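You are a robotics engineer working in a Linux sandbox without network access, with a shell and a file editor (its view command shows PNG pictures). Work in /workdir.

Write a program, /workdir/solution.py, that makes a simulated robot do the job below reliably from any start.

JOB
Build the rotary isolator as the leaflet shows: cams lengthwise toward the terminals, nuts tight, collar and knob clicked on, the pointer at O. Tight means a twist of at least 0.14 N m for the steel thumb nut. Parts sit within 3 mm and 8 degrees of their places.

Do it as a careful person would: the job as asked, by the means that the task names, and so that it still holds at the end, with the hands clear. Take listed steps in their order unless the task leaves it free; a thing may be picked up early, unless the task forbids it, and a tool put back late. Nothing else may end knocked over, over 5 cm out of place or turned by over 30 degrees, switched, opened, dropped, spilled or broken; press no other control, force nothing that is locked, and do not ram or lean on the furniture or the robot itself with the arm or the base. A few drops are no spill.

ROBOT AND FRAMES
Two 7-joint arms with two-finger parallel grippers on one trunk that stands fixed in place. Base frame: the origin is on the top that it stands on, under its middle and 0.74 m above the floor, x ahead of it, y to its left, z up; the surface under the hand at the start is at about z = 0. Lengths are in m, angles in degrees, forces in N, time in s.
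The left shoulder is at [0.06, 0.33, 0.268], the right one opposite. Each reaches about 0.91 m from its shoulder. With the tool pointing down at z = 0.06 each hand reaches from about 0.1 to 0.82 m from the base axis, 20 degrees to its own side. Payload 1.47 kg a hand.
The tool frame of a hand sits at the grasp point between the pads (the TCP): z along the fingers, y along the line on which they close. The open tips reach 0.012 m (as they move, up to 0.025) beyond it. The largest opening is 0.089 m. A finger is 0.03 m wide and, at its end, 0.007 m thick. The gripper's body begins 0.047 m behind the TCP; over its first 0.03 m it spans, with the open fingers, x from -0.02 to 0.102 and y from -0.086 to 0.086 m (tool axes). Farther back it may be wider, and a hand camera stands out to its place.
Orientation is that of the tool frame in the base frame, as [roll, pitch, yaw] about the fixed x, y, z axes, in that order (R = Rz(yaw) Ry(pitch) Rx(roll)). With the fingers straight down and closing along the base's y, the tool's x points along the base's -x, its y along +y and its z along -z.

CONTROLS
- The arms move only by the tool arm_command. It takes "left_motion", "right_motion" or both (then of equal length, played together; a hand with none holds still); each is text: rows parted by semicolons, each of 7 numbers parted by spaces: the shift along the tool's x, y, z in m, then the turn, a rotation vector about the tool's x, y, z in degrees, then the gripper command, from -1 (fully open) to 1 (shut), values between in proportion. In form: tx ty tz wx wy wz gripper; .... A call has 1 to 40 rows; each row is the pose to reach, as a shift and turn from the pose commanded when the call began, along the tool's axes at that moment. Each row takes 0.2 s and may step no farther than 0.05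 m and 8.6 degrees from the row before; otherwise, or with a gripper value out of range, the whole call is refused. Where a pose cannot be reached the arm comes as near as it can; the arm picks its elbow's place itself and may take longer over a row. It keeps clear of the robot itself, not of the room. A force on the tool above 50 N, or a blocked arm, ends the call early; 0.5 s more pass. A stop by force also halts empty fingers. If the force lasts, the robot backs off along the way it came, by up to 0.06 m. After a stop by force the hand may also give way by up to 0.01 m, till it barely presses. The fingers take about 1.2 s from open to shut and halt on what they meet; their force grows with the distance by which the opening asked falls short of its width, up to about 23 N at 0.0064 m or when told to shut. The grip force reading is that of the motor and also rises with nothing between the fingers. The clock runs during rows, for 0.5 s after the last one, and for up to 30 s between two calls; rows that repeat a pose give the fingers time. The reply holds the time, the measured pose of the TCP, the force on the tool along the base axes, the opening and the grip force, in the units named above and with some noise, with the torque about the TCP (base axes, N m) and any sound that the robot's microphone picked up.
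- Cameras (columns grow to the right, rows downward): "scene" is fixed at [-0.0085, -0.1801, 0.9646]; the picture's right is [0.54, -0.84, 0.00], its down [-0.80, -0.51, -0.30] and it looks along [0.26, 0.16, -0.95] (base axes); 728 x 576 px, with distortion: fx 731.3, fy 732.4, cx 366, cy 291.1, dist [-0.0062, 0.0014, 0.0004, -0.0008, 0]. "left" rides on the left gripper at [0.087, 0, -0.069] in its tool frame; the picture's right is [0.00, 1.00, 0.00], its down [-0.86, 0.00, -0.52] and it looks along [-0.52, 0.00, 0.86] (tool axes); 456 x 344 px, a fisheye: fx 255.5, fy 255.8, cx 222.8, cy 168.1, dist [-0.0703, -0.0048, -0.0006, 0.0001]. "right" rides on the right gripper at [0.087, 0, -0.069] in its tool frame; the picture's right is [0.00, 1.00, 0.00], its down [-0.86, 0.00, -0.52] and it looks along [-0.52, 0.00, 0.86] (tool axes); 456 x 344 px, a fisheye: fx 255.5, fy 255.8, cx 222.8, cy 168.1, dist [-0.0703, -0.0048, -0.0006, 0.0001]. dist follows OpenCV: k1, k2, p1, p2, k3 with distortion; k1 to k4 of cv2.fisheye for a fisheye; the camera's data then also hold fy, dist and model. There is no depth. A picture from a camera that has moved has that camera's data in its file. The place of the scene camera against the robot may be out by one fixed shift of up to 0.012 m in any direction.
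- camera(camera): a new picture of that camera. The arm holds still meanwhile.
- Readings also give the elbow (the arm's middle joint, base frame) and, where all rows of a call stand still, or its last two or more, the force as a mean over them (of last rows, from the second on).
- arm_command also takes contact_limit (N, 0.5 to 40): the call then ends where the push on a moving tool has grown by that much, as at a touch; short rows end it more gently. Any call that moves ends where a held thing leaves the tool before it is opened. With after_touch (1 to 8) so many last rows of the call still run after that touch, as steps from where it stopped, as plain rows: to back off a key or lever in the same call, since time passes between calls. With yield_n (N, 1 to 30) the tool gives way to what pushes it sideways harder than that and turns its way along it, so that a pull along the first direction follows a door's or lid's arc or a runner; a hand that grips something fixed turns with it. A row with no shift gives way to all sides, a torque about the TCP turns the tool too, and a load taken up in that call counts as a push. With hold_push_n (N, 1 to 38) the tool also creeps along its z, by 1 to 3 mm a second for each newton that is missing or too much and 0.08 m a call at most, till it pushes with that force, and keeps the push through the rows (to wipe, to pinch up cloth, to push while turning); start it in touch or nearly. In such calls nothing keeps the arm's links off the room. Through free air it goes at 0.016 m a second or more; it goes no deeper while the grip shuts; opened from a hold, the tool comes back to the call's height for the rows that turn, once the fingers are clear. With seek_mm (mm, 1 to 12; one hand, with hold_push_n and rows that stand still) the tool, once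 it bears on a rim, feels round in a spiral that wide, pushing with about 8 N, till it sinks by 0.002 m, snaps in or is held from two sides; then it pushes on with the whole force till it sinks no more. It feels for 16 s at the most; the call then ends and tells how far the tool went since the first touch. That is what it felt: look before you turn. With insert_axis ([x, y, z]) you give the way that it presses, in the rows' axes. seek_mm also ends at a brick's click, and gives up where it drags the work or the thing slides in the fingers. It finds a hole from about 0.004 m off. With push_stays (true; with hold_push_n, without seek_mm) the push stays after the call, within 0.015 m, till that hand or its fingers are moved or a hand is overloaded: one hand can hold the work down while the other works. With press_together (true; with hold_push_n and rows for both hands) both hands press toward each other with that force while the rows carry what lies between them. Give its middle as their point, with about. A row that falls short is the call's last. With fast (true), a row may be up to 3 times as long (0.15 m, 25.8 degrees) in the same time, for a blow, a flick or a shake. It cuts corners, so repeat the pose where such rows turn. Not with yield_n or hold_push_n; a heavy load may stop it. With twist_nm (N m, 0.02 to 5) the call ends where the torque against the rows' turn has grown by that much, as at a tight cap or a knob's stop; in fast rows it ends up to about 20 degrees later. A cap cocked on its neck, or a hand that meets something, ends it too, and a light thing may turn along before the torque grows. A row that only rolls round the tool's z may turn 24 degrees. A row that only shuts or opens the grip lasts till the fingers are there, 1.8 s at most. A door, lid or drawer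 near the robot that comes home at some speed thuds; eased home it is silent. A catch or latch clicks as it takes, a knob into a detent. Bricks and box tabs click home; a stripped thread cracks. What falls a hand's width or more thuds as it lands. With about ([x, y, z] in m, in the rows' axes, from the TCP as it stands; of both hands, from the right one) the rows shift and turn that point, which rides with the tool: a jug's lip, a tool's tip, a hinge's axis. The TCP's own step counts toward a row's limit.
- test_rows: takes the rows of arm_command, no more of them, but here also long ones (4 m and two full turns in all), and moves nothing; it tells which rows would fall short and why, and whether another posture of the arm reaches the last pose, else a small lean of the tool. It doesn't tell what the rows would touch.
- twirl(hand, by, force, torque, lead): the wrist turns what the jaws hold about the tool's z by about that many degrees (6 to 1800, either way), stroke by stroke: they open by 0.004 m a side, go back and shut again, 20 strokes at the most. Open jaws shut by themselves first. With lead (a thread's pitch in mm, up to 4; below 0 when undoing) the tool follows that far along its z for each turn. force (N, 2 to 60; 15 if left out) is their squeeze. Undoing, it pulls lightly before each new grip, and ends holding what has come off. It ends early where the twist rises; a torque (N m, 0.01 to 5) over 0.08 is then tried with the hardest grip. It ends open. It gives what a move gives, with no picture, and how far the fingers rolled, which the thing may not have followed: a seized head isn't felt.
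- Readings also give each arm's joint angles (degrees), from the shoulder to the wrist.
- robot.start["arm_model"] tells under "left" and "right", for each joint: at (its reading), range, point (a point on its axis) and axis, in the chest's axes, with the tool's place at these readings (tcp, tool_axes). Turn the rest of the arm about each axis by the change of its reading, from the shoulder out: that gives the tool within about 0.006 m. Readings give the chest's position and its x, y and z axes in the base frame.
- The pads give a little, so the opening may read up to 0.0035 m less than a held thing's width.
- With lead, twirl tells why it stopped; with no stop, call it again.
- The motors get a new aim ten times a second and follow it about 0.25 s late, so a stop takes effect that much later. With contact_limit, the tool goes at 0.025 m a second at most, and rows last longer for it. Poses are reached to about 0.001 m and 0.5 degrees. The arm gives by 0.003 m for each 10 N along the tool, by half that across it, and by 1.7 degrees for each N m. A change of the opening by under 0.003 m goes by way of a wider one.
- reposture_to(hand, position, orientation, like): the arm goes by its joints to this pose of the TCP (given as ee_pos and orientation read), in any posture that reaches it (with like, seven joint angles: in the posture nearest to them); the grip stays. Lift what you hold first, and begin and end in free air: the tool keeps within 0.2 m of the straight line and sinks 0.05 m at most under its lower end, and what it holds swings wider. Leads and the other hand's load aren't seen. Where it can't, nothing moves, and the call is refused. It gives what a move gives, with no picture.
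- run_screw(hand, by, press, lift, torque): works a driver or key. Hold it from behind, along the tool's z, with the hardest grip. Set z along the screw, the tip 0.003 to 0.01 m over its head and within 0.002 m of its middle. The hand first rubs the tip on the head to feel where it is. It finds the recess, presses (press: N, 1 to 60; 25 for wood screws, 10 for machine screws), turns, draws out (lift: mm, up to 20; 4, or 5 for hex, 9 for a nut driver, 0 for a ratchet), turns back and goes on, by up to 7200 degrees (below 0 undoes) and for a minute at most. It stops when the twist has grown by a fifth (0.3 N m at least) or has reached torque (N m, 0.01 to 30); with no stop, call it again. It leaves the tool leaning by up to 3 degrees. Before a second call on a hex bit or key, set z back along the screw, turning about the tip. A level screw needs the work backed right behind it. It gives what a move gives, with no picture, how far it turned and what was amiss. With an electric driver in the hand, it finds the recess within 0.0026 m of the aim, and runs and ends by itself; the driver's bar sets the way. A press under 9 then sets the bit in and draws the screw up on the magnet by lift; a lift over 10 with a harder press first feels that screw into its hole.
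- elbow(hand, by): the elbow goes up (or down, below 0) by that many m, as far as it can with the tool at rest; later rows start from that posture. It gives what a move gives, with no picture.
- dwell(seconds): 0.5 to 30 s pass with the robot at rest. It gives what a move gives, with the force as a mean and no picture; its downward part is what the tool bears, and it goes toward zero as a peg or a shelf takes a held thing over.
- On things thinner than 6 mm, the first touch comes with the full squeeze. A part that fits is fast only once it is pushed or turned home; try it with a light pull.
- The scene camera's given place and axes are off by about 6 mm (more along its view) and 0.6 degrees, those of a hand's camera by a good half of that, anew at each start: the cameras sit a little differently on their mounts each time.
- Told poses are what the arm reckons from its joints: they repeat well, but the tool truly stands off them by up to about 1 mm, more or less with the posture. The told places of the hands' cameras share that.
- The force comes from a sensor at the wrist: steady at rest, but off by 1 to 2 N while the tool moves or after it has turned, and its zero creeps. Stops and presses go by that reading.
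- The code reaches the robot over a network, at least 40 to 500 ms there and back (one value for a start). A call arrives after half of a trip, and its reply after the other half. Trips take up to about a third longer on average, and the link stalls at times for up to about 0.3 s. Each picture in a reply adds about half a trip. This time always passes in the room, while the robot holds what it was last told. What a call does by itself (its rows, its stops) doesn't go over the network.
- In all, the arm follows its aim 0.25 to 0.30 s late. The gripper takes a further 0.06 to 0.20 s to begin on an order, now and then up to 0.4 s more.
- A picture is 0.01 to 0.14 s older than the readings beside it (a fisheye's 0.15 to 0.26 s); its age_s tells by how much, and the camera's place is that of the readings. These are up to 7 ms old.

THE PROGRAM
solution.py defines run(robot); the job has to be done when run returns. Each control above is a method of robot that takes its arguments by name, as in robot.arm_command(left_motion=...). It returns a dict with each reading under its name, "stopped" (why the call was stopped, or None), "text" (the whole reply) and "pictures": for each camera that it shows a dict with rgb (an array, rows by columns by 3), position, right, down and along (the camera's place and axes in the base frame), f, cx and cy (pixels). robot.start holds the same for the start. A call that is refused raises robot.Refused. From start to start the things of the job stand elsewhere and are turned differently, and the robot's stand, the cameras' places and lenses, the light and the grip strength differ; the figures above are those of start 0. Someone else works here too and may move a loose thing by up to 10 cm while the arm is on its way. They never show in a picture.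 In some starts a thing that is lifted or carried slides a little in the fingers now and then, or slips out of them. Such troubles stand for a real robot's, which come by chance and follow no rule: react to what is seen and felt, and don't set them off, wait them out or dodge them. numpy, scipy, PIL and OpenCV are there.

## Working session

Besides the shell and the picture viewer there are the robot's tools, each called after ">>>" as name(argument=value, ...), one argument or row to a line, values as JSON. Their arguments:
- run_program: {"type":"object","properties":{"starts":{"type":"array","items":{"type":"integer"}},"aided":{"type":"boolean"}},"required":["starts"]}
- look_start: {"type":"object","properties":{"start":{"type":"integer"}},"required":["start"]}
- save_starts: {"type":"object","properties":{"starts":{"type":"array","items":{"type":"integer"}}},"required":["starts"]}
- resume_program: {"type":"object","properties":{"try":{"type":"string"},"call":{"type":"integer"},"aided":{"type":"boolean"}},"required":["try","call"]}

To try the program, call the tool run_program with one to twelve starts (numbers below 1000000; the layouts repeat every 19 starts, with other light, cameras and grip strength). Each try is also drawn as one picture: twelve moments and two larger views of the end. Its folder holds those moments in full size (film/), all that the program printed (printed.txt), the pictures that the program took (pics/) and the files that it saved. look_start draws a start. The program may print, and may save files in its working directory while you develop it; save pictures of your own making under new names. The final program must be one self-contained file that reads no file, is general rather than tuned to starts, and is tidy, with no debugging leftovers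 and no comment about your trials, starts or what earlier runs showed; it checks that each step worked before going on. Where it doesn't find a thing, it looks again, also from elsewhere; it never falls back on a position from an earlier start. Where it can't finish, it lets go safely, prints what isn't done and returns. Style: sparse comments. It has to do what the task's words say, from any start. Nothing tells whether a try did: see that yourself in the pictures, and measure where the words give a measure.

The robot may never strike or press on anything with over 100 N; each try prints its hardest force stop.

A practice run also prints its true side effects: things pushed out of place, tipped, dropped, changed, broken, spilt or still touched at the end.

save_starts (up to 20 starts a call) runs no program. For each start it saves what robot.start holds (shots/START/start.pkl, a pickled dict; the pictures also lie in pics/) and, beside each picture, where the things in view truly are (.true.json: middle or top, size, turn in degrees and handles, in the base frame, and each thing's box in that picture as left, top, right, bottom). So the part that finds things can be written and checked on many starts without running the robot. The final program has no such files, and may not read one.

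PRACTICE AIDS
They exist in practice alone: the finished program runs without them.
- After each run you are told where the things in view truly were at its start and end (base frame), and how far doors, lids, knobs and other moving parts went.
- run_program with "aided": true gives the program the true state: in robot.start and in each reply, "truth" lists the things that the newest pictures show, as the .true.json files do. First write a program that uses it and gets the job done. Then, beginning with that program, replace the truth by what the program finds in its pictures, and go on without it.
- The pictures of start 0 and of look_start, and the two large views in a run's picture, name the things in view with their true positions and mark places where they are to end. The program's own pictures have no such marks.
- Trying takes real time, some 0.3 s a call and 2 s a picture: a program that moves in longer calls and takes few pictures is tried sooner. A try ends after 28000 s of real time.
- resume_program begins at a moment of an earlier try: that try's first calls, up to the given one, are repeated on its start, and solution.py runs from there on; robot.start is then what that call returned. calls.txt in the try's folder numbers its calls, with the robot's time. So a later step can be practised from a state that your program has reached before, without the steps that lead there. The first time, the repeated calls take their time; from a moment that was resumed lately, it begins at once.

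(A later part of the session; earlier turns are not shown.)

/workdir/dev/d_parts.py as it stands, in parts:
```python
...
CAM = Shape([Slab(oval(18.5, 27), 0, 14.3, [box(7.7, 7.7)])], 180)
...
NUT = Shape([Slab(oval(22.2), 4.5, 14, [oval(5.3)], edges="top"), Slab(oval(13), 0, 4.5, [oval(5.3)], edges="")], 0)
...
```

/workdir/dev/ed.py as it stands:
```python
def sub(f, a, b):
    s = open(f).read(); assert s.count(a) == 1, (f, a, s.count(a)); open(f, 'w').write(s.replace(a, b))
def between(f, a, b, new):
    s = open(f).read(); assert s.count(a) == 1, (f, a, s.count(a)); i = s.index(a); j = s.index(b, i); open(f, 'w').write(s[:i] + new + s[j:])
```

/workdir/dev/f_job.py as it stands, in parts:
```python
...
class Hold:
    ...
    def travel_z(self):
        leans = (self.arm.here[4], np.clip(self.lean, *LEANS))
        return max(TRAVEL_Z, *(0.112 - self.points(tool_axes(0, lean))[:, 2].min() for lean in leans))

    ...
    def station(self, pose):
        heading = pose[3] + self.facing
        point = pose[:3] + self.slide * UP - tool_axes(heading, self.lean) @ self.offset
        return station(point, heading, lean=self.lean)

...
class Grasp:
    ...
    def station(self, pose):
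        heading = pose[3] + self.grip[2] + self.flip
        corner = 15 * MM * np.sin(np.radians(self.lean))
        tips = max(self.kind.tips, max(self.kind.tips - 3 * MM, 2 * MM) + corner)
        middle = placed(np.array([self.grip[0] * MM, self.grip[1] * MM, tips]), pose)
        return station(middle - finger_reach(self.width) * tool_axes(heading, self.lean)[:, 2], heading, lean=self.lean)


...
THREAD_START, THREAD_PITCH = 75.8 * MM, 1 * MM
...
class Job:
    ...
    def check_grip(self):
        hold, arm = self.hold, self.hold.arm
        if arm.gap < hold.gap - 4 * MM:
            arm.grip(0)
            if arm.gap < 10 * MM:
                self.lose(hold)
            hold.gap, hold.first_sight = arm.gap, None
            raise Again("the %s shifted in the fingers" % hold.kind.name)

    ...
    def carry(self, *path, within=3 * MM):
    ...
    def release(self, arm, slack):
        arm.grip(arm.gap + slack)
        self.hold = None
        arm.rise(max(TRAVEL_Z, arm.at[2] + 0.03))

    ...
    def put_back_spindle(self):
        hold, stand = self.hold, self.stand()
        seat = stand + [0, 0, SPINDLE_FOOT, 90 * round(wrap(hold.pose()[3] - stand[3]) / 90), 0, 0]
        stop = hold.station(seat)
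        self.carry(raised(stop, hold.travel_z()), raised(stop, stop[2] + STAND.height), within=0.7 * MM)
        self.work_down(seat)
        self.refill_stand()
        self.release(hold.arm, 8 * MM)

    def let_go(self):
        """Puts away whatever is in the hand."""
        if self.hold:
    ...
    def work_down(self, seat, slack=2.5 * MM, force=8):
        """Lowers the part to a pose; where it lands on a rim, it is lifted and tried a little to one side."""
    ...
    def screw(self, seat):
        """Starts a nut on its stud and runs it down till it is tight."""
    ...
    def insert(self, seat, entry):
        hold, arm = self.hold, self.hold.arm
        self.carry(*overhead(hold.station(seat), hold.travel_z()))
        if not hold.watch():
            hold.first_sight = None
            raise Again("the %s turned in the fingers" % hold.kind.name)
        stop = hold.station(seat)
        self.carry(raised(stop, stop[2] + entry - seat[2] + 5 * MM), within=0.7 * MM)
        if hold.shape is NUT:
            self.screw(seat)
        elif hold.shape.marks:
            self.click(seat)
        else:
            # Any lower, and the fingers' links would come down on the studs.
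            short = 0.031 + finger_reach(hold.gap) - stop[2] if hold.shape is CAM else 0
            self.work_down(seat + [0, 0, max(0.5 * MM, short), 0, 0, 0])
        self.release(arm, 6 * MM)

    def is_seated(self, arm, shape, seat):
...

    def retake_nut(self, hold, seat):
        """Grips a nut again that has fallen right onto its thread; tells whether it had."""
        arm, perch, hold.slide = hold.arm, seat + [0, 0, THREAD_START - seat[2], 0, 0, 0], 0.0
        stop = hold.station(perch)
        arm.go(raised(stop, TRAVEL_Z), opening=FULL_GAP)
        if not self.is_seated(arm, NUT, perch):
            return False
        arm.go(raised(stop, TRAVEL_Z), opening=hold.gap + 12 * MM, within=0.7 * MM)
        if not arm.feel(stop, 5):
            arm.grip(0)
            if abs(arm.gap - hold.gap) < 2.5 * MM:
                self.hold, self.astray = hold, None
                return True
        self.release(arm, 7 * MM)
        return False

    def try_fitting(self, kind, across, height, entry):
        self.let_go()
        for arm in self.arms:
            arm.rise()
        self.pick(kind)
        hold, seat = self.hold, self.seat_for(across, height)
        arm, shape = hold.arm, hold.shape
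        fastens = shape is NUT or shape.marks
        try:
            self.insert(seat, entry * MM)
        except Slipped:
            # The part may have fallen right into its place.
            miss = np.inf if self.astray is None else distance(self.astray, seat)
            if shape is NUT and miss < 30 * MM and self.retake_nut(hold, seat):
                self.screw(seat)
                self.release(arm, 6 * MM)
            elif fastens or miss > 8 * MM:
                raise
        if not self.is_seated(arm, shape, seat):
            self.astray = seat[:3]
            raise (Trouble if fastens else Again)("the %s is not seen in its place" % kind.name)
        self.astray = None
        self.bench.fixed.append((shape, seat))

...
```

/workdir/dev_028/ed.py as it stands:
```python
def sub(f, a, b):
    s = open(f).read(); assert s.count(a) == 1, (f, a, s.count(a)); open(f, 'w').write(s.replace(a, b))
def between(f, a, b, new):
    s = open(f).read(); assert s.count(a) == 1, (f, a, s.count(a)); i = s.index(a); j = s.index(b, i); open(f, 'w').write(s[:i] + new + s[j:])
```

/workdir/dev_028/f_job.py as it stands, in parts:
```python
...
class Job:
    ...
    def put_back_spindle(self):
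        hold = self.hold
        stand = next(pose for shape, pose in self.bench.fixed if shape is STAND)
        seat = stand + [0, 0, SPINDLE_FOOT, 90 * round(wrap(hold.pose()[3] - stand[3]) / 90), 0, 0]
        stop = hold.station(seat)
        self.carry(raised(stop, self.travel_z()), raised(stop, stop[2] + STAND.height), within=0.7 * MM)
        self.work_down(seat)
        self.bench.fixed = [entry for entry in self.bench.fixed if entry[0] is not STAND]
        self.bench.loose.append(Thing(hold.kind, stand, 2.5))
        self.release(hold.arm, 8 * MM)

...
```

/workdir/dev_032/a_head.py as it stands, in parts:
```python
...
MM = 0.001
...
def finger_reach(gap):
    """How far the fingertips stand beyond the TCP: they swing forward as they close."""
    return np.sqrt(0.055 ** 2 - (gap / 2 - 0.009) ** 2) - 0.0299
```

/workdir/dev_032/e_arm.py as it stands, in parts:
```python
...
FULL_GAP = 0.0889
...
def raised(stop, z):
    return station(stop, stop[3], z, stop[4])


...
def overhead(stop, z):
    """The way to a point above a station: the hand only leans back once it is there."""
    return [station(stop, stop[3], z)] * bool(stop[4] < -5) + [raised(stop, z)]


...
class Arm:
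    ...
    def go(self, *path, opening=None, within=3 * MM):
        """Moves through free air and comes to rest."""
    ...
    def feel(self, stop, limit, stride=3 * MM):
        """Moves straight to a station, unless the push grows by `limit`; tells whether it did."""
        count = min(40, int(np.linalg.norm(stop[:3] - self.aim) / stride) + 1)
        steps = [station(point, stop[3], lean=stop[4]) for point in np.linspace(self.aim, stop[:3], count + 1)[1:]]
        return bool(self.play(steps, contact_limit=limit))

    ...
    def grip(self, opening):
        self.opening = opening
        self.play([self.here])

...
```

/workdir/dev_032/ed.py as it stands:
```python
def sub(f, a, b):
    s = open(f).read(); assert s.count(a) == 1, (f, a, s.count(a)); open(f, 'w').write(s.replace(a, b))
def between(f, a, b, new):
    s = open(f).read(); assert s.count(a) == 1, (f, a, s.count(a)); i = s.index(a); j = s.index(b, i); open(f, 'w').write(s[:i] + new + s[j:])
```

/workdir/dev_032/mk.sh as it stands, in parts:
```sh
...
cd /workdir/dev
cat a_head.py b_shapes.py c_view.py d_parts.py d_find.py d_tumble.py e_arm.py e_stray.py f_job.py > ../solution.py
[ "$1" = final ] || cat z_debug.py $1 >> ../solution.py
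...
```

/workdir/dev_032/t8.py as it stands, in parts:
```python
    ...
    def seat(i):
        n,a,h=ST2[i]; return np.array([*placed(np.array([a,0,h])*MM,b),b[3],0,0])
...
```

```bash
cd /workdir/runs; for s in 55 56 57 58; do echo "=== $s"; grep -E "PRINT|FAILED|HALTED|REFUSED|INSPECT|STRAY|SEIZE|SET ON|AT REST|FALL|end;|AFTER" 035_start$s/out.txt | cut -c1-210; done
```

```text
=== 55
[72 129] HALTED ('the right hand was stopped on its way',)
[77 134] AFTER DROP truth [384.  27.] z[0.0, 0.008] yaw -171.0 tilt 90
[79 138] AFTER DROP truth [384.  27.] z[0.0, 0.008] yaw -171.0 tilt 90
[81 143] PRINT Trying again: the spindle is not seen in its place.
[103 197] INSPECT spindle [383.4  29.3  10. ] spread 36 -> [383.6  28.    4.2] tilt 9 match 1.22 score 1.22 mat 1 views 3 z [147, 148, 117] truth d [ 0.4 -1.  -0.2] tilt 90
[104 197] STRAY PLAN left cost 17.0 [388.6  10.2  30.4] [285.8  25. ] wrist -30 w 8 o 28 LYING_SPINDLE
[109 227] SEIZE True gap 0.008 upright lean 24 J [ 23.7  27.5  29.3 104.6 -22.1  76.6 -11. ]
[111 229] SET ON MAT [445.5 112.2  31.3] [-72.8  23.9] wrist -43
[135 285] INSPECT spindle [442.4 128.6  10. ] spread 36 -> [439.5 128.4   4.2] tilt 13 match 1.19 score 1.19 mat 1 views 3 z [107, 107, 107] truth d [ 0.5  0.6 -0.2] tilt 90
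[137 285] STRAY PLAN left cost -5.5 [448.  101.2  30.4] [-72.7  25. ] wrist -42 w 8 o 23 SPINDLE
[142 314] SEIZE True gap 0.008 upright lean -65 J [ 13.5  23.5  26.5 109.9 -24.5  72.8 -20.3]
[232 471] SET ON MAT [338.6 358.4  27.3] [5.8 5.9] wrist -0
[267 528] HALTED ('the right hand fell short',)
[279 538] HALTED ('the right hand fell short',)
[294 552] SET ON MAT [ 246.6 -158.4   30.2] [42.5  5.8] wrist -0
[301 564] GRAB FAILED cam z 145 [ 244.4 -160.     0. ] [172.7   0.    0. ] truth [ 245. -160.] z[0.0, 0.014] yaw 131.0 tilt 0
[396 706] FALL nut
[471 851] HALTED ('the right hand was stopped on its way',)
[475 856] PRINT Trying again: the nut slipped out of the fingers.
[478 857] AFTER DROP truth [ 314. -139.] z[0.0, 0.014] yaw 3.0 tilt 0
[495 903] INSPECT nut [ 314.  -139.3   10. ] spread 22 -> [ 314.  -138.8    7.9] tilt 1 match 0.78 score 0.78 mat 1 views 3 z [61, 62, 61] truth d [ 0.  -0.2 -0.9] tilt 0
[495 903] AT REST [ 313.1 -138.5    0. ] [0. 0. 0.]
[508 924] FALL nut
[585 1074] FALL collar
[587 1076] PRINT Trying again: the collar slipped out of the fingers.
[617 1138] INSPECT collar [246.9  35.3  10. ] spread 34 -> [294.6  35.1  38.2] tilt 89 match 0.02 score 0.02 mat 0 views 3 z [141, 131, 131] truth d [ 30.4 -14.1  43.8] tilt 0
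[634 1183] INSPECT collar [325.3  20.6 119.3] spread 45 -> [324.8  20.6  82.5] tilt 1 match 0.35 score 0.35 mat 0 views 3 z [151, 151, 151] truth d [ 0.2  0.4 -0.5] tilt 0
[651 1229] INSPECT collar [324.8  20.6  82.5] spread 10 -> [325.1  20.4  83.4] tilt 2 match 0.42 score 0.42 mat 0 views 3 z [151, 151, 152] truth d [-0.1  0.6 -1.4] tilt 0
[652 1229] STRAY PLAN left cost 3.2 [325.1  20.4 106.2] [270.8   0. ] wrist -40 w 50 o 74 COLLAR
[657 1251] SEIZE True gap 0.0492 upright lean 0 J [-26.  -19.1  73.4 136.4  23.4  51.6 -57.7]
[659 1252] SET ON MAT [200.   25.1  33.5] [-65.3   0.3] wrist -0
[683 1305] INSPECT collar [200.6  23.3  10. ] spread 34 -> [199.7  24.7  10.8] tilt 1 match 1.23 score 1.23 mat 1 views 3 z [132, 112, 131] truth d [0.3 0.3 0.2] tilt 0
[683 1305] AT REST [200.   24.6   0. ] [293.7   0.    0. ]
[696 1330] FALL collar
[698 1333] PRINT Trying again: the collar slipped out of the fingers.
[726 1385] INSPECT collar [382.1  62.4  10. ] spread 34 -> [333.7  22.1  93.9] tilt 19 match 0.10 score 0.10 mat 0 views 3 z [152, 152, 152] truth d [-6.7 -2.1 -3.9] tilt 9
[743 1428] INSPECT collar [326.3  17.9 118.9] spread 45 -> [327.   19.4  91.5] tilt 11 match 0.55 score 0.55 mat 0 views 3 z [151, 151, 152] truth d [-0.   0.6 -1.5] tilt 9
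[760 1474] INSPECT collar [327.   19.4  91.5] spread 10 -> [327.1  19.5  91.1] tilt 9 match 0.54 score 0.54 mat 0 views 3 z [151, 152, 152] truth d [-0.1  0.5 -1.1] tilt 9
[761 1474] STRAY PLAN left cost 4.9 [327.6  27.5 113.9] [266.3   0. ] wrist -45 w 50 o 75 COLLAR
[766 1495] SEIZE True gap 0.0497 upright lean 9 J [-26.  -21.7  71.8 136.2  25.7  53.9 -65.1]
[768 1496] SET ON MAT [198.4  28.4  34.7] [-65.3   9.1] wrist 0
[792 1550] INSPECT collar [201.7  23.6  10. ] spread 34 -> [200.2  25.2  10.8] tilt 1 match 1.06 score 1.06 mat 1 views 3 z [121, 112, 132] truth d [-0.2 -0.2  0.2] tilt 0
[792 1550] AT REST [200.5  25.4   0. ] [298.2   0.    0. ]
[825 1605] HALTED ('the right hand was stopped on its way',)
[829 1609] PRINT Trying again: the knob slipped out of the fingers.
[832 1612] AFTER DROP truth [ 415. -263.] z[0.0, 0.031] yaw -131.0 tilt 0
[849 1659] INSPECT knob [ 415.3 -260.1   10. ] spread 28 -> [ 414.3 -262.8   16.9] tilt 4 match 0.86 score 0.86 mat 1 views 3 z [82, 82, 82] truth d [ 0.7 -0.2 -0.9] tilt 0
[849 1659] AT REST [ 414.6 -262.9    0. ] [229.9   0.    0. ]
[862 1682] FALL knob
[864 1685] PRINT Trying again: the knob slipped out of the fingers.
[892 1738] INSPECT knob [326.5  19.8  99.7] spread 45 -> [324.6  20.5 100.9] tilt 5 match 0.10 score 0.10 mat 0 views 3 z [144, 145, 144] truth d [ 0.4 -0.5 -3.9] tilt 0
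[909 1786] INSPECT knob [324.2  20.4   0. ] spread 75 -> [324.6  20.6  99.5] tilt 1 match 0.15 score 0.15 mat 0 views 3 z [145, 144, 144] truth d [ 0.4 -0.6 -2.5] tilt 0
[926 1841] INSPECT knob [324.6  20.6  99.5] spread 10 -> [323.7  20.5  99.1] tilt 6 match 0.13 score 0.13 mat 0 views 3 z [142, 142, 142] truth d [ 1.3 -0.5 -2.1] tilt 0
[1027 2027] INSPECT knob [414.6 -94.5   0. ] spread 35 -> [418.6 -94.9  31.9] tilt 119 match -0.15 score -0.15 mat 0 views 3 z [82, 82, 112] truth d [-93.6 114.9  65.1] tilt 0
[1044 2072] INSPECT knob [324.2  20.4   0. ] spread 87 -> [324.5  21.2  99.6] tilt 2 match 0.13 score 0.13 mat 0 views 3 z [146, 146, 146] truth d [ 0.5 -1.2 -2.6] tilt 0
[1061 2131] INSPECT knob [324.5  21.2  99.6] spread 10 -> [324.6  20.2 100.3] tilt 2 match 0.12 score 0.12 mat 0 views 3 z [141, 142, 142] truth d [ 0.4 -0.2 -3.3] tilt 0
[1061 2131] PRINT Stopped: the knob was not found. Not done: knob.
[1063 2141] end; real 2855 s, 198 pictures
=== 56
[187 355] HALTED ('the left hand was stopped on its way',)
[191 361] PRINT Trying again: the grey wafer slipped out of the fingers.
[194 364] AFTER DROP truth [269. 311.] z[0.0, 0.014] yaw 50.0 tilt 0
[211 413] INSPECT grey wafer [269.3 309.8  10. ] spread 39 -> [269.6 310.4   7.2] tilt 1 match 1.03 score 1.03 mat 1 views 3 z [116, 116, 115] truth d [-0.6  0.6 -0.2] tilt 0
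[211 413] AT REST [269.8 310.7   0. ] [49.2  0.   0. ]
[240 478] HALTED ('the left hand was stopped on its way',)
[244 485] PRINT Trying again: the top plate slipped out of the fingers.
[266 532] INSPECT top plate [474.3 215.7  10. ] spread 39 -> [474.2 217.7   4.2] tilt 1 match 1.31 score 1.26 mat 1 views 3 z [184, 195, 205] truth d [-1.2  0.3 -0.2] tilt 180
[266 532] AT REST [474.2 215.8   0. ] [109.7   0.    0. ]
[278 556] SET ON MAT [427.5 239.6  24.6] [-55.5  -0.1] wrist -42
[312 613] SET ON MAT [214.4 125.3  32.8] [-97.2  11.9] wrist -44
[319 627] GRAB FAILED bush z 145 [215.2 129.7   0. ] [-52.2   0.    0. ] truth [215. 130.] z[0.0, 0.015] yaw 134.0 tilt 0
[360 694] FALL nut
[368 707] PRINT Trying again: the nut slipped out of the fingers.
[381 741] INSPECT nut [554.2 351.1  10. ] spread 22 -> [543.6 328.8  11.1] tilt 86 match 0.27 score -0.23 mat 1 views 2 z [229, 81] truth d [-186.6 -424.8   -4.1] tilt 0
[394 775] INSPECT nut [543.6 328.8  11.1] spread 10 -> [539.2 316.9  12.6] tilt 110 match 0.22 score -0.49 mat 1 views 2 z [220, 150] truth d [-182.2 -412.9   -5.6] tilt 0
[416 841] INSPECT nut [ 274.9 -249.5   10. ] spread 22 -> [ 239.6 -217.7    9.6] tilt 38 match 0.20 score 0.20 mat 1 views 3 z [61, 61, 61] truth d [-1.6  0.7  1.4] tilt 90
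[433 899] INSPECT nut [ 239.6 -217.7    9.6] spread 10 -> [ 236.5 -216.6   11.7] tilt 96 match 0.46 score 0.46 mat 1 views 3 z [61, 61, 60] truth d [ 1.5 -0.4 -0.7] tilt 90
[434 899] STRAY PLAN right cost 8.3 [ 240.6 -219.8   30.2] [-37.8  12. ] wrist -69 w 22 o 33 NUT
[439 925] SEIZE True gap 0.0221 upright lean -84 J [ 56.8 -47.9 -42.5 171.2 -23.4  56.4  79.2]
[441 926] SET ON MAT [ 259.4 -199.4   26.7] [-19.8 -65. ] wrist -53
[466 995] INSPECT nut [ 273.9 -203.1   10. ] spread 22 -> [ 273.3 -203.6    6.8] tilt 1 match 0.74 score 0.74 mat 1 views 3 z [62, 71, 71] truth d [0.7 0.6 0.2] tilt 0
[466 995] AT REST [ 273.2 -204.1    0. ] [0. 0. 0.]
[556 1193] FALL nut
[637 1375] FALL collar
[639 1378] PRINT Trying again: the collar slipped out of the fingers.
[669 1446] INSPECT collar [322.8 117.7 117.9] spread 45 -> [320.6 119.   87.1] tilt 13 match 0.52 score 0.52 mat 0 views 3 z [151, 151, 151] truth d [-0.6  1.  -1.1] tilt 13
[686 1495] INSPECT collar [320.6 119.   87.1] spread 10 -> [320.2 119.2  86.8] tilt 13 match 0.47 score 0.47 mat 0 views 3 z [151, 152, 151] truth d [-0.2  0.8 -0.8] tilt 13
[687 1495] STRAY PLAN left cost 7.7 [320.2 119.2 109.6] [268.9   0. ] wrist -52 w 50 o 78 COLLAR
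[692 1518] SEIZE True gap 0.0548 upright lean 3 J [-10.8 -29.6  48.7 149.3  27.   54.7 -73.7]
[694 1519] SET ON MAT [200.7 113.9  33.5] [-56.9   2.7] wrist -0
[718 1580] INSPECT collar [198.6 113.3  10. ] spread 34 -> [197.9 114.1  11.1] tilt 0 match 1.16 score 1.16 mat 1 views 3 z [101, 101, 122] truth d [ 0.1  0.9 -0.1] tilt 0
[718 1580] AT REST [198.4 114.    0. ] [303.4   0.    0. ]
[731 1610] FALL collar
[733 1613] PRINT Trying again: the collar slipped out of the fingers.
[761 1672] INSPECT collar [326.  119.5 117.9] spread 45 -> [325.  119.2  82.4] tilt 4 match 0.33 score 0.33 mat 0 views 3 z [151, 152, 151] truth d [-1.   0.8 -2.4] tilt 0
[778 1724] INSPECT collar [325.  119.2  82.4] spread 10 -> [324.8 119.6  81.4] tilt 1 match 0.40 score 0.40 mat 0 views 3 z [151, 152, 151] truth d [-0.8  0.4 -1.4] tilt 0
[779 1724] STRAY PLAN left cost 3.2 [324.8 119.6 104.2] [262.9   0. ] wrist -59 w 50 o 74 COLLAR
[784 1748] SEIZE True gap 0.0496 upright lean -0 J [  2.9 -23.   35.5 150.4  17.3  49.8 -72.3]
[786 1749] SET ON MAT [200.  115.   33.7] [-56.9  -0.4] wrist -0
[810 1811] INSPECT collar [200.5 112.6  10. ] spread 34 -> [200.  114.2  11.1] tilt 1 match 1.17 score 1.17 mat 1 views 3 z [101, 101, 121] truth d [-1.   0.8 -0.1] tilt 0
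[810 1811] AT REST [200.3 114.3   0. ] [306.5   0.    0. ]
[828 1853] PRINT Trying again: the collar did not click on.
[830 1855] SET ON MAT [200.  115.   24.7] [-56.9  -0.3] wrist 0
[854 1898] PRINT Trying again: the collar did not click on.
[856 1900] SET ON MAT [199.9 115.2  25. ] [-56.9  -0.3] wrist -0
[878 1941] PRINT Trying again: the collar did not click on.
[880 1943] SET ON MAT [200.1 115.   24.3] [-56.9  -0.1] wrist -0
[902 1984] PRINT Trying again: the collar did not click on.
[904 1985] SET ON MAT [200.2 114.8  24.6] [-56.9   0.2] wrist -0
[926 2026] PRINT Trying again: the collar did not click on.
[928 2028] SET ON MAT [200.3 114.4  24.7] [-56.9   0.1] wrist 0
[952 2072] PRINT Trying again: the collar did not click on.
[954 2074] SET ON MAT [200.  114.9  24.9] [-56.9  -0.1] wrist 0
[976 2115] PRINT Trying again: the collar did not click on.
[978 2116] SET ON MAT [200. 115.  25.] [-56.9  -0.1] wrist 0
[1001 2159] PRINT Trying again: the collar did not click on.
[1001 2159] PRINT Stopped: the collar could not be fitted. Not done: collar, knob.
[1003 2160] SET ON MAT [199.8 115.3  24.8] [-56.9  -0. ] wrist 0
[1009 2176] end; real 3174 s, 183 pictures
=== 57
[125 223] GRAB FAILED cam z 48 [ 291.8 -261.6    0. ] [85.1  0.   0. ] truth [ 288. -322.] z[0.0, 0.014] yaw 79.0 tilt 0
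[220 371] SET ON MAT [276.6 177.   28.1] [ 7.2 18. ] wrist 42
[277 455] FALL nut
[285 466] PRINT Trying again: the nut slipped out of the fingers.
[305 516] INSPECT nut [377.4 -64.4  10. ] spread 22 -> [378.  -64.7   7.8] tilt 176 match 0.87 score 0.87 mat 1 views 3 z [111, 71, 92] truth d [-0.   0.7 -0.8] tilt 180
[306 516] STRAY PLAN right cost 31.4 [379.7 -66.7  30.6] [-49.2  25. ] wrist -89 w 22 o 36 NUT
[311 541] SEIZE True gap 0.0219 upright lean -154 J [-18.8   7.7  48.2 135.4  26.2  47.4  59.6]
[313 543] SET ON MAT [ 302.9 -183.2   26.7] [ 84.7 -65. ] wrist 54
[338 609] INSPECT nut [ 308.  -162.4   10. ] spread 22 -> [ 307.8 -162.5   11.4] tilt 90 match 0.37 score 0.37 mat 1 views 3 z [62, 61, 61] truth d [ 0.2  0.5 -0.4] tilt 90
[339 609] STRAY PLAN right cost 6.1 [ 308.8 -157.3   29.9] [79.5 12. ] wrist 45 w 22 o 39 NUT
[344 638] SEIZE True gap 0.0219 upright lean -78 J [-14.1 -21.7  54.8 152.4  12.5  50.5 -50.9]
[346 640] SET ON MAT [ 303.4 -177.1   26.7] [ 84.7 -65. ] wrist 53
[371 703] INSPECT nut [ 303.2 -161.8   10. ] spread 22 -> [ 304.5 -161.9    7.3] tilt 2 match 0.80 score 0.80 mat 1 views 3 z [61, 61, 61] truth d [ 0.5 -0.1 -0.3] tilt 0
[371 703] AT REST [ 304.4 -161.9    0. ] [0. 0. 0.]
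[461 888] FALL nut
[542 1054] FALL collar
[544 1057] PRINT Trying again: the collar slipped out of the fingers.
[573 1116] INSPECT collar [324.5  18.2 119. ] spread 45 -> [325.   19.5  81.8] tilt 1 match 0.38 score 0.38 mat 0 views 3 z [151, 151, 151] truth d [0.  0.5 0.2] tilt 0
[590 1163] INSPECT collar [325.   19.5  81.8] spread 10 -> [325.1  19.7  82.8] tilt 0 match 0.50 score 0.50 mat 0 views 3 z [152, 151, 151] truth d [-0.1  0.3 -0.8] tilt 0
[593 1174] STRAY PLAN left cost 2.9 [325.1  19.7 105.5] [-87.4   0. ] wrist -38 w 50 o 74 COLLAR
[598 1193] SEIZE True gap 0.0491 upright lean 0 J [ -0.1  -8.   49.  137.3   8.1  48.2 -44.2]
[600 1194] SET ON MAT [199.7  25.6  33.2] [-65.4   0. ] wrist -0
[624 1248] INSPECT collar [199.7  24.2  10. ] spread 34 -> [200.   24.6  11.4] tilt 1 match 1.23 score 1.23 mat 1 views 3 z [131, 112, 131] truth d [ 0.   0.4 -0.4] tilt 0
[624 1248] AT REST [200.   24.8   0. ] [295.2   0.    0. ]
[637 1274] FALL collar
[639 1277] PRINT Trying again: the collar slipped out of the fingers.
[667 1330] INSPECT collar [323.4  20.2 117.8] spread 45 -> [325.5  19.4  83.2] tilt 1 match 0.42 score 0.42 mat 0 views 3 z [151, 151, 152] truth d [ 0.5  0.6 -1.2] tilt 0
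[684 1376] INSPECT collar [325.5  19.4  83.2] spread 10 -> [325.8  19.4  82.8] tilt 1 match 0.41 score 0.41 mat 0 views 3 z [151, 151, 151] truth d [ 0.2  0.6 -0.8] tilt 0
[685 1376] STRAY PLAN left cost 3.8 [325.8  19.4 105.5] [274.9   0. ] wrist -36 w 50 o 75 COLLAR
[690 1398] SEIZE True gap 0.0496 upright lean 1 J [-17.8 -12.4  66.1 136.6  14.7  49.6 -46.8]
[692 1400] SET ON MAT [200.1  24.8  33.4] [-65.4   0.7] wrist -0
[716 1453] INSPECT collar [200.   23.2  10. ] spread 34 -> [200.   24.7  11.1] tilt 2 match 1.26 score 1.26 mat 1 views 3 z [131, 112, 131] truth d [-0.   0.3 -0.1] tilt 0
[716 1453] AT REST [199.9  24.7   0. ] [288.7   0.    0. ]
[750 1510] FALL knob
[752 1512] PRINT Trying again: the knob slipped out of the fingers.
[780 1569] INSPECT knob [325.6  20.9 109.3] spread 45 -> [325.   19.7  97.9] tilt 7 match 0.08 score 0.08 mat 0 views 3 z [144, 144, 144] truth d [0.  0.3 0.1] tilt 0
[797 1617] INSPECT knob [324.8  19.7   0. ] spread 75 -> [324.7  19.7  99.7] tilt 2 match 0.12 score 0.12 mat 0 views 3 z [144, 145, 145] truth d [ 0.3  0.3 -1.7] tilt 0
[903 1828] INSPECT knob [414.6 -95.2   0. ] spread 35 -> [410.9 -98.5  33.6] tilt 116 match -0.13 score -0.13 mat 0 views 3 z [82, 82, 162] truth d [-85.9 118.5  64.4] tilt 0
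[920 1874] INSPECT knob [324.8  19.7   0. ] spread 87 -> [325.6  19.8 100.6] tilt 4 match 0.11 score 0.11 mat 0 views 3 z [146, 147, 146] truth d [-0.6  0.2 -2.6] tilt 0
[920 1874] PRINT Stopped: the knob was not found. Not done: knob.
[922 1899] end; real 2602 s, 175 pictures
=== 58
[150 240] SET ON MAT [337.5 290.3  26.4] [-8.2  6. ] wrist 0
[188 300] SET ON MAT [158.  -92.7  31. ] [67.5 18.1] wrist 0
[286 409] SET ON MAT [156.1  97.3  33.3] [-67.6   6. ] wrist -0
[323 460] FALL nut
[331 471] PRINT Trying again: the nut slipped out of the fingers.
[351 518] INSPECT nut [248.4 -73.8  10. ] spread 22 -> [248.6 -74.2   7.8] tilt 179 match 0.92 score 0.92 mat 1 views 3 z [61, 101, 111] truth d [-0.6  0.2 -0.8] tilt 180
[352 518] STRAY PLAN right cost 28.3 [243.8 -60.3  25.7] [-70.7 -65. ] wrist -126 w 22 o 39 NUT
[357 546] SEIZE True gap 0.0221 upright lean 116 J [-56.4 -42.4 129.5 116.   -8.   88.3 140. ]
[361 552] PRINT Trying again: the nut slipped out of the fingers.
[366 565] AFTER DROP truth [256. 107.] z[-0.002, 0.024] yaw 36.0 tilt 90
[387 618] INSPECT nut [257.  110.5  10. ] spread 22 -> [256.  107.   10.4] tilt 89 match 0.33 score 0.33 mat 1 views 3 z [60, 101, 101] truth d [-0.  -0.   0.6] tilt 90
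[388 618] STRAY PLAN left cost 13.9 [255.7 107.5  30.2] [-54.6 -20. ] wrist -6 w 22 o 39 NUT
[393 645] SEIZE True gap 0.0221 upright lean -109 J [ 28.5 -36.1  32.7 175.5  49.2  22.6 -39.2]
[395 647] SET ON MAT [252.9 142.6  26.7] [-122.2  -65. ] wrist -78
[420 709] INSPECT nut [241.6 123.5  10. ] spread 22 -> [245.7 129.1   9.8] tilt 46 match 0.68 score 0.68 mat 1 views 3 z [61, 71, 71] truth d [ 0.3 -0.1  0.2] tilt 46
[421 709] STRAY PLAN left cost 2.8 [239.7 117.3  29.1] [-117.1   12. ] wrist -67 w 22 o 39 NUT
[426 734] SEIZE True gap 0.0216 upright lean -34 J [ 19.6 -26.2  39.5 160.3   8.2  46.6 -67.6]
[428 735] SET ON MAT [232.7 118.6  31.7] [-126.7  -34.1] wrist -76
[453 794] INSPECT nut [230.9 115.   10. ] spread 22 -> [230.  114.7   6.9] tilt 3 match 0.81 score 0.81 mat 1 views 3 z [61, 61, 61] truth d [0.  0.3 0.1] tilt 0
[453 794] AT REST [230.6 114.8   0. ] [0. 0. 0.]
[467 818] HALTED ('the right hand was stopped on its way',)
[473 824] AFTER DROP truth [ 348. -103.] z[0.0, 0.014] yaw 169.0 tilt 0
[477 831] PRINT Trying again: the nut slipped out of the fingers.
[497 878] INSPECT nut [ 347.3 -104.6   10. ] spread 22 -> [ 347.8 -103.1    7.1] tilt 1 match 0.79 score 0.79 mat 1 views 3 z [61, 61, 62] truth d [ 0.2  0.1 -0.1] tilt 0
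[497 878] AT REST [ 347.5 -103.1    0. ] [0. 0. 0.]
[584 1050] FALL nut
[669 1214] FALL collar
[671 1217] PRINT Trying again: the collar slipped out of the fingers.
[699 1268] INSPECT collar [326.4  20.1 115.3] spread 45 -> [325.8  20.   83.1] tilt 2 match 0.48 score 0.48 mat 0 views 3 z [152, 151, 151] truth d [-0.8  0.  -1.1] tilt 0
[716 1312] INSPECT collar [325.8  20.   83.1] spread 10 -> [325.8  20.4  83.2] tilt 2 match 0.34 score 0.34 mat 0 views 3 z [151, 151, 151] truth d [-0.8 -0.4 -1.2] tilt 0
[719 1322] STRAY PLAN left cost 3.3 [325.8  20.4 105.9] [278.7   0. ] wrist -32 w 50 o 72 COLLAR
[724 1340] SEIZE True gap 0.0499 upright lean 2 J [ -3.9  -8.7  52.7 137.1   8.9  48.5 -39. ]
[726 1342] SET ON MAT [200.2  24.7  33.8] [-65.3   1.6] wrist -0
[750 1393] INSPECT collar [200.5  24.   10. ] spread 34 -> [200.3  24.9  11.5] tilt 1 match 1.21 score 1.21 mat 1 views 3 z [131, 111, 131] truth d [-0.3  0.1 -0.5] tilt 0
[750 1393] AT REST [200.6  24.8   0. ] [286.8   0.    0. ]
[763 1417] FALL collar
[765 1420] PRINT Trying again: the collar slipped out of the fingers.
[793 1469] INSPECT collar [326.9  23.5 111.9] spread 45 -> [325.7  20.2  83.3] tilt 3 match 0.31 score 0.31 mat 0 views 3 z [152, 152, 152] truth d [-0.7 -0.2 -1.3] tilt 0
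[810 1514] INSPECT collar [325.7  20.2  83.3] spread 10 -> [325.5  20.3  83.5] tilt 2 match 0.40 score 0.40 mat 0 views 3 z [152, 151, 152] truth d [-0.5 -0.3 -1.5] tilt 0
[811 1514] STRAY PLAN left cost 4.1 [325.5  20.3 106.2] [276.5   0. ] wrist -34 w 50 o 76 COLLAR
[816 1536] SEIZE True gap 0.0497 upright lean 1 J [-19.2 -13.9  67.2 136.7  16.9  50.  -46.8]
[818 1537] SET ON MAT [200.3  24.3  33.7] [-65.3   0.8] wrist 0
[842 1588] INSPECT collar [200.3  23.4  10. ] spread 34 -> [200.2  24.6  11.8] tilt 1 match 1.20 score 1.20 mat 1 views 3 z [132, 112, 131] truth d [-0.2  0.4 -0.8] tilt 0
[842 1588] AT REST [200.1  24.6   0. ] [288.9   0.    0. ]
[876 1648] FALL knob
[878 1651] PRINT Trying again: the knob slipped out of the fingers.
[908 1711] INSPECT knob [326.9  20.6 111.5] spread 45 -> [325.5  20.1  99.3] tilt 6 match 0.13 score 0.13 mat 0 views 3 z [144, 144, 144] truth d [-0.5 -0.1 -1.3] tilt 0
[925 1758] INSPECT knob [325.5  20.1  99.3] spread 10 -> [324.8  20.8 100. ] tilt 2 match 0.15 score 0.15 mat 0 views 3 z [142, 141, 142] truth d [ 0.2 -0.8 -2. ] tilt 0
[942 1801] INSPECT knob [325.1  20.    0. ] spread 75 -> [326.4  20.4 101.1] tilt 5 match 0.16 score 0.16 mat 0 views 3 z [144, 144, 145] truth d [-1.4 -0.4 -3.1] tilt 0
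[959 1855] INSPECT knob [326.4  20.4 101.1] spread 10 -> [324.8  20.5 100.5] tilt 1 match 0.14 score 0.14 mat 0 views 3 z [142, 142, 142] truth d [ 0.2 -0.5 -2.5] tilt 0
[1065 2044] INSPECT knob [415.2 -94.5   0. ] spread 35 -> [416.7 -91.7  35.7] tilt 112 match -0.13 score -0.13 mat 0 views 3 z [82, 82, 92] truth d [-91.7 111.7  62.3] tilt 0
[1082 2089] INSPECT knob [325.1  20.    0. ] spread 87 -> [325.   20.  101.5] tilt 11 match 0.13 score 0.13 mat 0 views 3 z [147, 146, 146] truth d [-0.  -0.  -3.5] tilt 0
[1099 2148] INSPECT knob [325.   20.  101.5] spread 10 -> [326.6  19.9 101.8] tilt 9 match 0.11 score 0.11 mat 0 views 3 z [142, 142, 142] truth d [-1.6  0.1 -3.8] tilt 0
[1099 2148] PRINT Stopped: the knob was not found. Not done: knob.
[1101 2158] end; real 2962 s, 203 pictures
```

```bash
cd /workdir/dev; cat > /tmp/e3.py <<'EOF'
from ed import *
between('f_job.py','    def retake_nut(self, hold, seat):','    def try_fitting(','''    def retake(self, hold, seat):
        """Grips a part again that has fallen right onto its seat, but is not fast; tells whether it had."""
        arm, perch, hold.slide = hold.arm, seat.copy(), 0.0
        perch[2] = THREAD_START if hold.shape is NUT else seat[2] + 1.5 * MM
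        stop = hold.station(perch)
        arm.go(raised(stop, hold.travel_z()), opening=FULL_GAP)
        if not self.is_seated(arm, hold.shape, perch):
            return False
        arm.go(raised(stop, hold.travel_z()), opening=hold.gap + 12 * MM, within=0.7 * MM)
        if not arm.feel(stop, 5):
            arm.grip(0)
            if abs(arm.gap - hold.gap) < 2.5 * MM:
                self.hold, self.astray = hold, None
                return True
        self.release(arm, 7 * MM)
        return False

''')
sub('f_job.py','''            if shape is NUT and miss < 30 * MM and self.retake_nut(hold, seat):
                self.screw(seat)
                self.release(arm, 6 * MM)
''','''            if fastens and miss < 30 * MM and self.retake(hold, seat):
                self.drive_home(seat)
''')
sub('f_job.py','''        hold, arm = self.hold, self.hold.arm
        self.carry(*overhead(hold.station(seat), hold.travel_z()))''','''        hold = self.hold
        self.carry(*overhead(hold.station(seat), hold.travel_z()))''')
sub('f_job.py','''within=0.7 * MM)
        if hold.shape is NUT:
            self.screw(seat)''','''within=0.7 * MM)
        self.drive_home(seat)

    def drive_home(self, seat):
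        hold = self.hold
        if hold.shape is NUT:
            self.screw(seat)''')
sub('f_job.py','''finger_reach(hold.gap) - stop[2] if hold.shape is CAM else 0
            self.work_down(seat + [0, 0, max(0.5 * MM, short), 0, 0, 0])
        self.release(arm, 6 * MM)''','''finger_reach(hold.gap) - hold.station(seat)[2] if hold.shape is CAM else 0
            self.work_down(seat + [0, 0, max(0.5 * MM, short), 0, 0, 0])
        self.release(hold.arm, 6 * MM)''')
EOF
PYTHONPATH=. python3 /tmp/e3.py; cd ../runs; grep -l "INSPECT spindle" */out.txt | wc -l; for f in $(grep -l "INSPECT spindle" */out.txt); do echo "== $f"; awk '/INSPECT spindle|FALL spindle|left the tool|STRAY PLAN|SET ON MAT|fit is_seated|watch (True|False)/{print} /======== step 1 /{exit} /OK spindle/{exit}' $f | cut -c1-170 | head -12; done | head -150
```

```text
6
== 029_start0/out.txt
[71 133] FALL spindle row 1 of 4
[74 136] fit is_seated d [-0.3 -0.   1.3] [0. 0. 0.] score 0.30 expected [324.6  19.8   8. ] [360.2   0.    0. ]truth [395.  24.] z[0.0, 0.013] yaw 60.0 tilt 87
[76 141] fit is_seated d [ 0.1  0.1 -0.2] [-0.1  0.   0. ] score 0.10 expected [324.6  19.8   8. ] [360.2   0.    0. ]truth [395.  24.] z[0.0, 0.013] yaw 60.0 tilt 87
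[78 146] fit is_seated d [ 0.1  0.3 -0.2] [-0.1  0.   0. ] score 0.08 expected [324.6  19.8   8. ] [360.2   0.    0. ]truth [395.  24.] z[0.0, 0.013] yaw 60.0 tilt 87
[95 173] INSPECT spindle [399.1  22.1  10. ] spread 36 -> [394.4  23.7   8. ] tilt 6 score 0.99 mat 0 views 3 z [137, 107, 177] truth d [ 0.6  0.3 -2. ] tilt 87
[96 173] STRAY PLAN right cost 19.1 [390.   21.3  21.8] [28.3 12. ] wrist -18 w 84 o 84 LYING_SPINDLE
[102 196] SET ON MAT [168.7  15.8  29.2] [72.6  7.7] wrist 0
[124 235] INSPECT spindle [174.8  36.7  10. ] spread 36 -> [174.9  35.2   6.2] tilt 5 score 1.19 mat 1 views 3 z [157, 158, 197] truth d [ 0.1 -0.2 -2.2] tilt 90
[125 235] STRAY PLAN left cost -6.2 [166.3   8.   30.4] [-107.4   25. ] wrist -36 w 8 o 28 SPINDLE
[131 263] watch True slide 0.0 z 111.8 truth [325.  20.] z[0.112, 0.196] yaw -90.0 tilt 0
[137 274] fit is_seated d [-0.1  0.3  0.5] [-0.1  0.   0. ] score 0.64 expected [325.   20.4   8. ] [359.8   0.    0. ]truth [325.  20.] z[0.008, 0.092] yaw -90.0 tilt 0
== 029_start12/out.txt
[71 114] FALL spindle row 2 of 4
[74 117] fit is_seated d [-0.4  0.3  2. ] [0. 0. 0.] score 0.30 expected [325.2  19.7   8. ] [360.2   0.    0. ]truth [409.  27.] z[0.0, 0.021] yaw 130.0 tilt 81
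[76 121] fit is_seated d [-0.3  0.  -0.5] [0. 0. 0.] score 0.08 expected [325.2  19.7   8. ] [360.2   0.    0. ]truth [409.  27.] z[0.0, 0.021] yaw 130.0 tilt 81
[78 125] fit is_seated d [ 0.  -0.  -0.1] [-0.  0.  0.] score 0.01 expected [325.2  19.7   8. ] [360.2   0.    0. ]truth [409.  27.] z[0.0, 0.021] yaw 130.0 tilt 81
[95 147] INSPECT spindle [393.5  14.2  10. ] spread 36 -> [409.1  26.2  11.9] tilt 17 score 0.73 mat 0 views 3 z [137, 107, 117] truth d [-0.1  0.8 -1.9] tilt 81
[96 147] STRAY PLAN right cost 10.3 [397.4  17.2  30.2] [397.4  12. ] wrist -8 w 8 o 27 LYING_SPINDLE
[102 168] SET ON MAT [ 311.3 -136.7   31.3] [37.6 23. ] wrist 0
[123 197] INSPECT spindle [ 322.4 -127.8   10. ] spread 36 -> [ 320.2 -129.6    3.6] tilt 3 score 1.04 mat 1 views 3 z [108, 107, 108] truth d [-0.2  0.6  0.4] tilt 90
[124 197] STRAY PLAN right cost -6.2 [ 342.7 -112.2   30.4] [37.7 25. ] wrist 0 w 8 o 28 SPINDLE
[130 222] watch True slide 0.0 z 112.0 truth [325.  20.] z[0.112, 0.197] yaw 90.0 tilt 0
[138 235] fit is_seated d [-0.1  0.1  0.2] [0.5 0.  0. ] score 0.61 expected [325.2  19.7   8. ] [360.3   0.    0. ]truth [325.  20.] z[0.008, 0.092] yaw 90.0 tilt 0
== 029_start16/out.txt
[71 126] FALL spindle row 2 of 4
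[74 128] fit is_seated d [-0.3  0.3  1.4] [-0.1  0.   0. ] score 0.27 expected [325.  120.1   8. ] [360.5   0.    0. ]truth [286.  80.] z[0.0, 0.035] yaw 141.0 tilt 109
[76 133] fit is_seated d [0.6 0.1 1.2] [0.1 0.  0. ] score 0.19 expected [325.  120.1   8. ] [360.5   0.    0. ]truth [286.  80.] z[0.0, 0.035] yaw 141.0 tilt 109
[78 138] fit is_seated d [ 0.   0.1 -0.1] [-0.  0.  0.] score 0.09 expected [325.  120.1   8. ] [360.5   0.    0. ]truth [286.  80.] z[0.0, 0.035] yaw 141.0 tilt 109
[97 169] INSPECT spindle [271.8  64.4  10. ] spread 36 -> [287.5  81.6  18.3] tilt 17 score 0.73 mat 0 views 3 z [137, 107, 108] truth d [-1.5 -1.6 -1.3] tilt 109
[111 197] INSPECT spindle [287.5  81.6  18.3] spread 10 -> [286.   81.4  18.1] tilt 20 score 0.71 mat 0 views 3 z [137, 137, 128] truth d [ 0.  -1.4 -1.1] tilt 109
[112 197] STRAY PLAN left cost 8.8 [277.7  71.2  36.4] [230.9  12. ] wrist -79 w 8 o 23 LYING_SPINDLE
[118 216] SET ON MAT [157.5  63.1  28.4] [-69.9  -4.3] wrist 0
[137 245] INSPECT spindle [156.1  66.   10. ] spread 36 -> [155.   68.2   4.8] tilt 14 score 1.14 mat 1 views 3 z [167, 147, 197] truth d [ 1.   0.8 -0.8] tilt 90
[138 245] STRAY PLAN left cost -6.2 [164.6  41.3  30.4] [289.6  25. ] wrist -0 w 8 o 28 SPINDLE
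[142 262] arm_c {'contact_limit': 12.0} at [165.   41.   82.9] part z 28.4 F [-0.1, 0.2, 0.0] gap 0.0 J7 -15.5 Tz 0.0 | stopped in row 12 (left hand): the held thing left
[160 284] INSPECT spindle [156.2  63.6  10. ] spread 36 -> [155.8  63.7   4.7] tilt 4 score 1.11 mat 1 views 3 z [167, 157, 197] truth d [ 0.2  0.3 -0.7] tilt 90
== 029_start3/out.txt
[71 118] FALL spindle row 2 of 4
[74 121] fit is_seated d [ 0.1  0.  -0.5] [-0.  0.  0.] score 0.36 expected [324.3 120.5   8. ] [360.3   0.    0. ]truth [343. 144.] z[0.02, 0.028] yaw 77.0 tilt 90
[76 125] fit is_seated d [ 0.2  0.3 -1.1] [0.3 0.  0. ] score 0.22 expected [324.3 120.5   8. ] [360.3   0.    0. ]truth [343. 144.] z[0.02, 0.028] yaw 77.0 tilt 90
[78 129] fit is_seated d [0. 0. 0.] [-0.  0.  0.] score 0.10 expected [324.3 120.5   8. ] [360.3   0.    0. ]truth [343. 144.] z[0.02, 0.028] yaw 77.0 tilt 90
[97 157] INSPECT spindle [378.9 140.3  10. ] spread 36 -> [344.4 144.4  23.5] tilt 11 score 0.46 mat 0 views 3 z [148, 148, 147] truth d [-1.4 -0.4  0.5] tilt 90
[111 183] INSPECT spindle [344.4 144.4  23.5] spread 10 -> [343.3 144.9  23.4] tilt 7 score 0.52 mat 0 views 3 z [147, 147, 148] truth d [-0.3 -0.9  0.6] tilt 90
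[112 183] STRAY PLAN left cost 8.6 [373.4 139.7  46. ] [-9.9 25. ] wrist 21 w 8 o 26 LYING_SPINDLE
[118 202] SET ON MAT [455.8 340.9  31.4] [ 1.6 25. ] wrist 0
[141 237] INSPECT spindle [428.3 339.8  10. ] spread 36 -> [425.8 340.2   3.8] tilt 5 score 1.04 mat 1 views 3 z [107, 108, 107] truth d [ 0.2 -1.2  0.2] tilt 90
[142 237] STRAY PLAN left cost -6.2 [454.3 341.1  30.4] [ 1.7 25. ] wrist 0 w 8 o 28 SPINDLE
[148 262] watch True slide 0.0 z 112.3 truth [324. 120.] z[0.112, 0.196] yaw 90.0 tilt 180
[155 273] fit is_seated d [ 0.   0.3 -0. ] [0. 0. 0.] score 0.61 expected [325.  120.5   8. ] [360.1   0.    0. ]truth [325. 120.] z[0.008, 0.092] yaw 90.0 tilt 180
== 030_start35/out.txt
[71 113] arm_c {} at [324.4 120.1 181.9] part z 111.6 F [-0.2, 0.4, -0.1] gap 0.0 J7 60.5 Tz 0.0 | stopped in row 6 (right hand): the held thing left the tool; the comman
[76 117] fit is_seated d [ 0.   0.4 -0.1] [0. 0. 0.] score 0.35 expected [324.7 119.6   8. ] [360.4   0.    0. ]truth [346. 100.] z[0.02, 0.028] yaw 63.0 tilt 90
[78 122] fit is_seated d [-0.3  0.1 -1.2] [-0.  0.  0.] score 0.14 expected [324.7 119.6   8. ] [360.4   0.    0. ]truth [346. 100.] z[0.02, 0.028] yaw 63.0 tilt 90
[80 126] fit is_seated d [ 0.2  0.2 -0.5] [-0.  0.  0.] score 0.11 expected [324.7 119.6   8. ] [360.4   0.    0. ]truth [346. 100.] z[0.02, 0.028] yaw 63.0 tilt 90
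[99 154] INSPECT spindle [379.2  83.7  10. ] spread 36 -> [347.5  99.6  23.5] tilt 5 match 0.41 score 0.41 mat 0 views 3 z [148, 148, 148] truth d [-1.5  0.4  0.5] tilt 9
[113 183] INSPECT spindle [347.5  99.6  23.5] spread 10 -> [346.4  98.6  25.6] tilt 16 match 0.48 score 0.48 mat 0 views 3 z [147, 147, 147] truth d [-0.4  1.4 -1.6] tilt
[114 183] STRAY PLAN left cost 10.2 [374.6  85.6  44.4] [335.2   0. ] wrist 13 w 8 o 29 LYING_SPINDLE
[120 202] SET ON MAT [335.9 358.2  27.4] [5.8 0.1] wrist 0
[141 235] INSPECT spindle [308.2 355.   10. ] spread 36 -> [304.4 354.6   3.5] tilt 1 match 1.06 score 1.06 mat 1 views 3 z [108, 107, 108] truth d [0.6 0.4 0.5] tilt 90
[142 235] STRAY PLAN left cost -6.2 [332.8 357.4  30.4] [ 5.7 25. ] wrist -0 w 8 o 28 SPINDLE
[148 261] watch True slide 0.0 z 112.0 truth [325. 121.] z[0.112, 0.197] yaw 90.0 tilt 180
[154 271] fit is_seated d [-0.   0.   0.9] [0.1 0.  0. ] score 0.55 expected [325.2 120.    8. ] [359.8   0.    0. ]truth [325. 120.] z[0.008, 0.092] yaw 90.0 tilt 180
== 035_start55/out.txt
[72 129] arm_c {} at [324.4  20.9 181.9] part z 111.1 F [0.0, 0.0, 0.0] gap 0.0 J7 51.9 Tz 0.0 | stopped in row 6 (right hand): the held thing left the tool; the commande
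[77 134] fit is_seated d [ 0.4 -0.1 -1.7] [-0.  0.  0.] score 0.39 expected [324.2  20.4   8. ] [360.3   0.    0. ]truth [384.  27.] z[0.0, 0.008] yaw -171.0 tilt 90
[79 138] fit is_seated d [ 0.6  0.3 -0. ] [0.2 0.  0. ] score 0.22 expected [324.2  20.4   8. ] [360.3   0.    0. ]truth [384.  27.] z[0.0, 0.008] yaw -171.0 tilt 90
[81 143] fit is_seated d [-0.1  0.2  1. ] [-0.1  0.   0. ] score 0.18 expected [324.2  20.4   8. ] [360.3   0.    0. ]truth [384.  27.] z[0.0, 0.008] yaw -171.0 tilt 90
[103 197] INSPECT spindle [383.4  29.3  10. ] spread 36 -> [383.6  28.    4.2] tilt 9 match 1.22 score 1.22 mat 1 views 3 z [147, 148, 117] truth d [ 0.4 -1.  -0.2] tilt 
[104 197] STRAY PLAN left cost 17.0 [388.6  10.2  30.4] [285.8  25. ] wrist -30 w 8 o 28 LYING_SPINDLE
[111 229] SET ON MAT [445.5 112.2  31.3] [-72.8  23.9] wrist -43
[135 285] INSPECT spindle [442.4 128.6  10. ] spread 36 -> [439.5 128.4   4.2] tilt 13 match 1.19 score 1.19 mat 1 views 3 z [107, 107, 107] truth d [ 0.5  0.6 -0.2] tilt
[137 285] STRAY PLAN left cost -5.5 [448.  101.2  30.4] [-72.7  25. ] wrist -42 w 8 o 23 SPINDLE
[144 321] watch True slide 0.0 z 112.1 truth [326.  21.] z[0.111, 0.196] yaw -90.0 tilt 177
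[148 327] watch True slide 0.0 z 20.0 truth [326.  20.] z[0.02, 0.104] yaw -90.0 tilt 177
[158 344] fit is_seated d [-0.2 -0.6  0.5] [0.2 0.  0. ] score 0.58 expected [325.1  20.3   8. ] [359.8   0.    0. ]truth [325.  20.] z[0.008, 0.092] yaw -90.0 tilt 180
```

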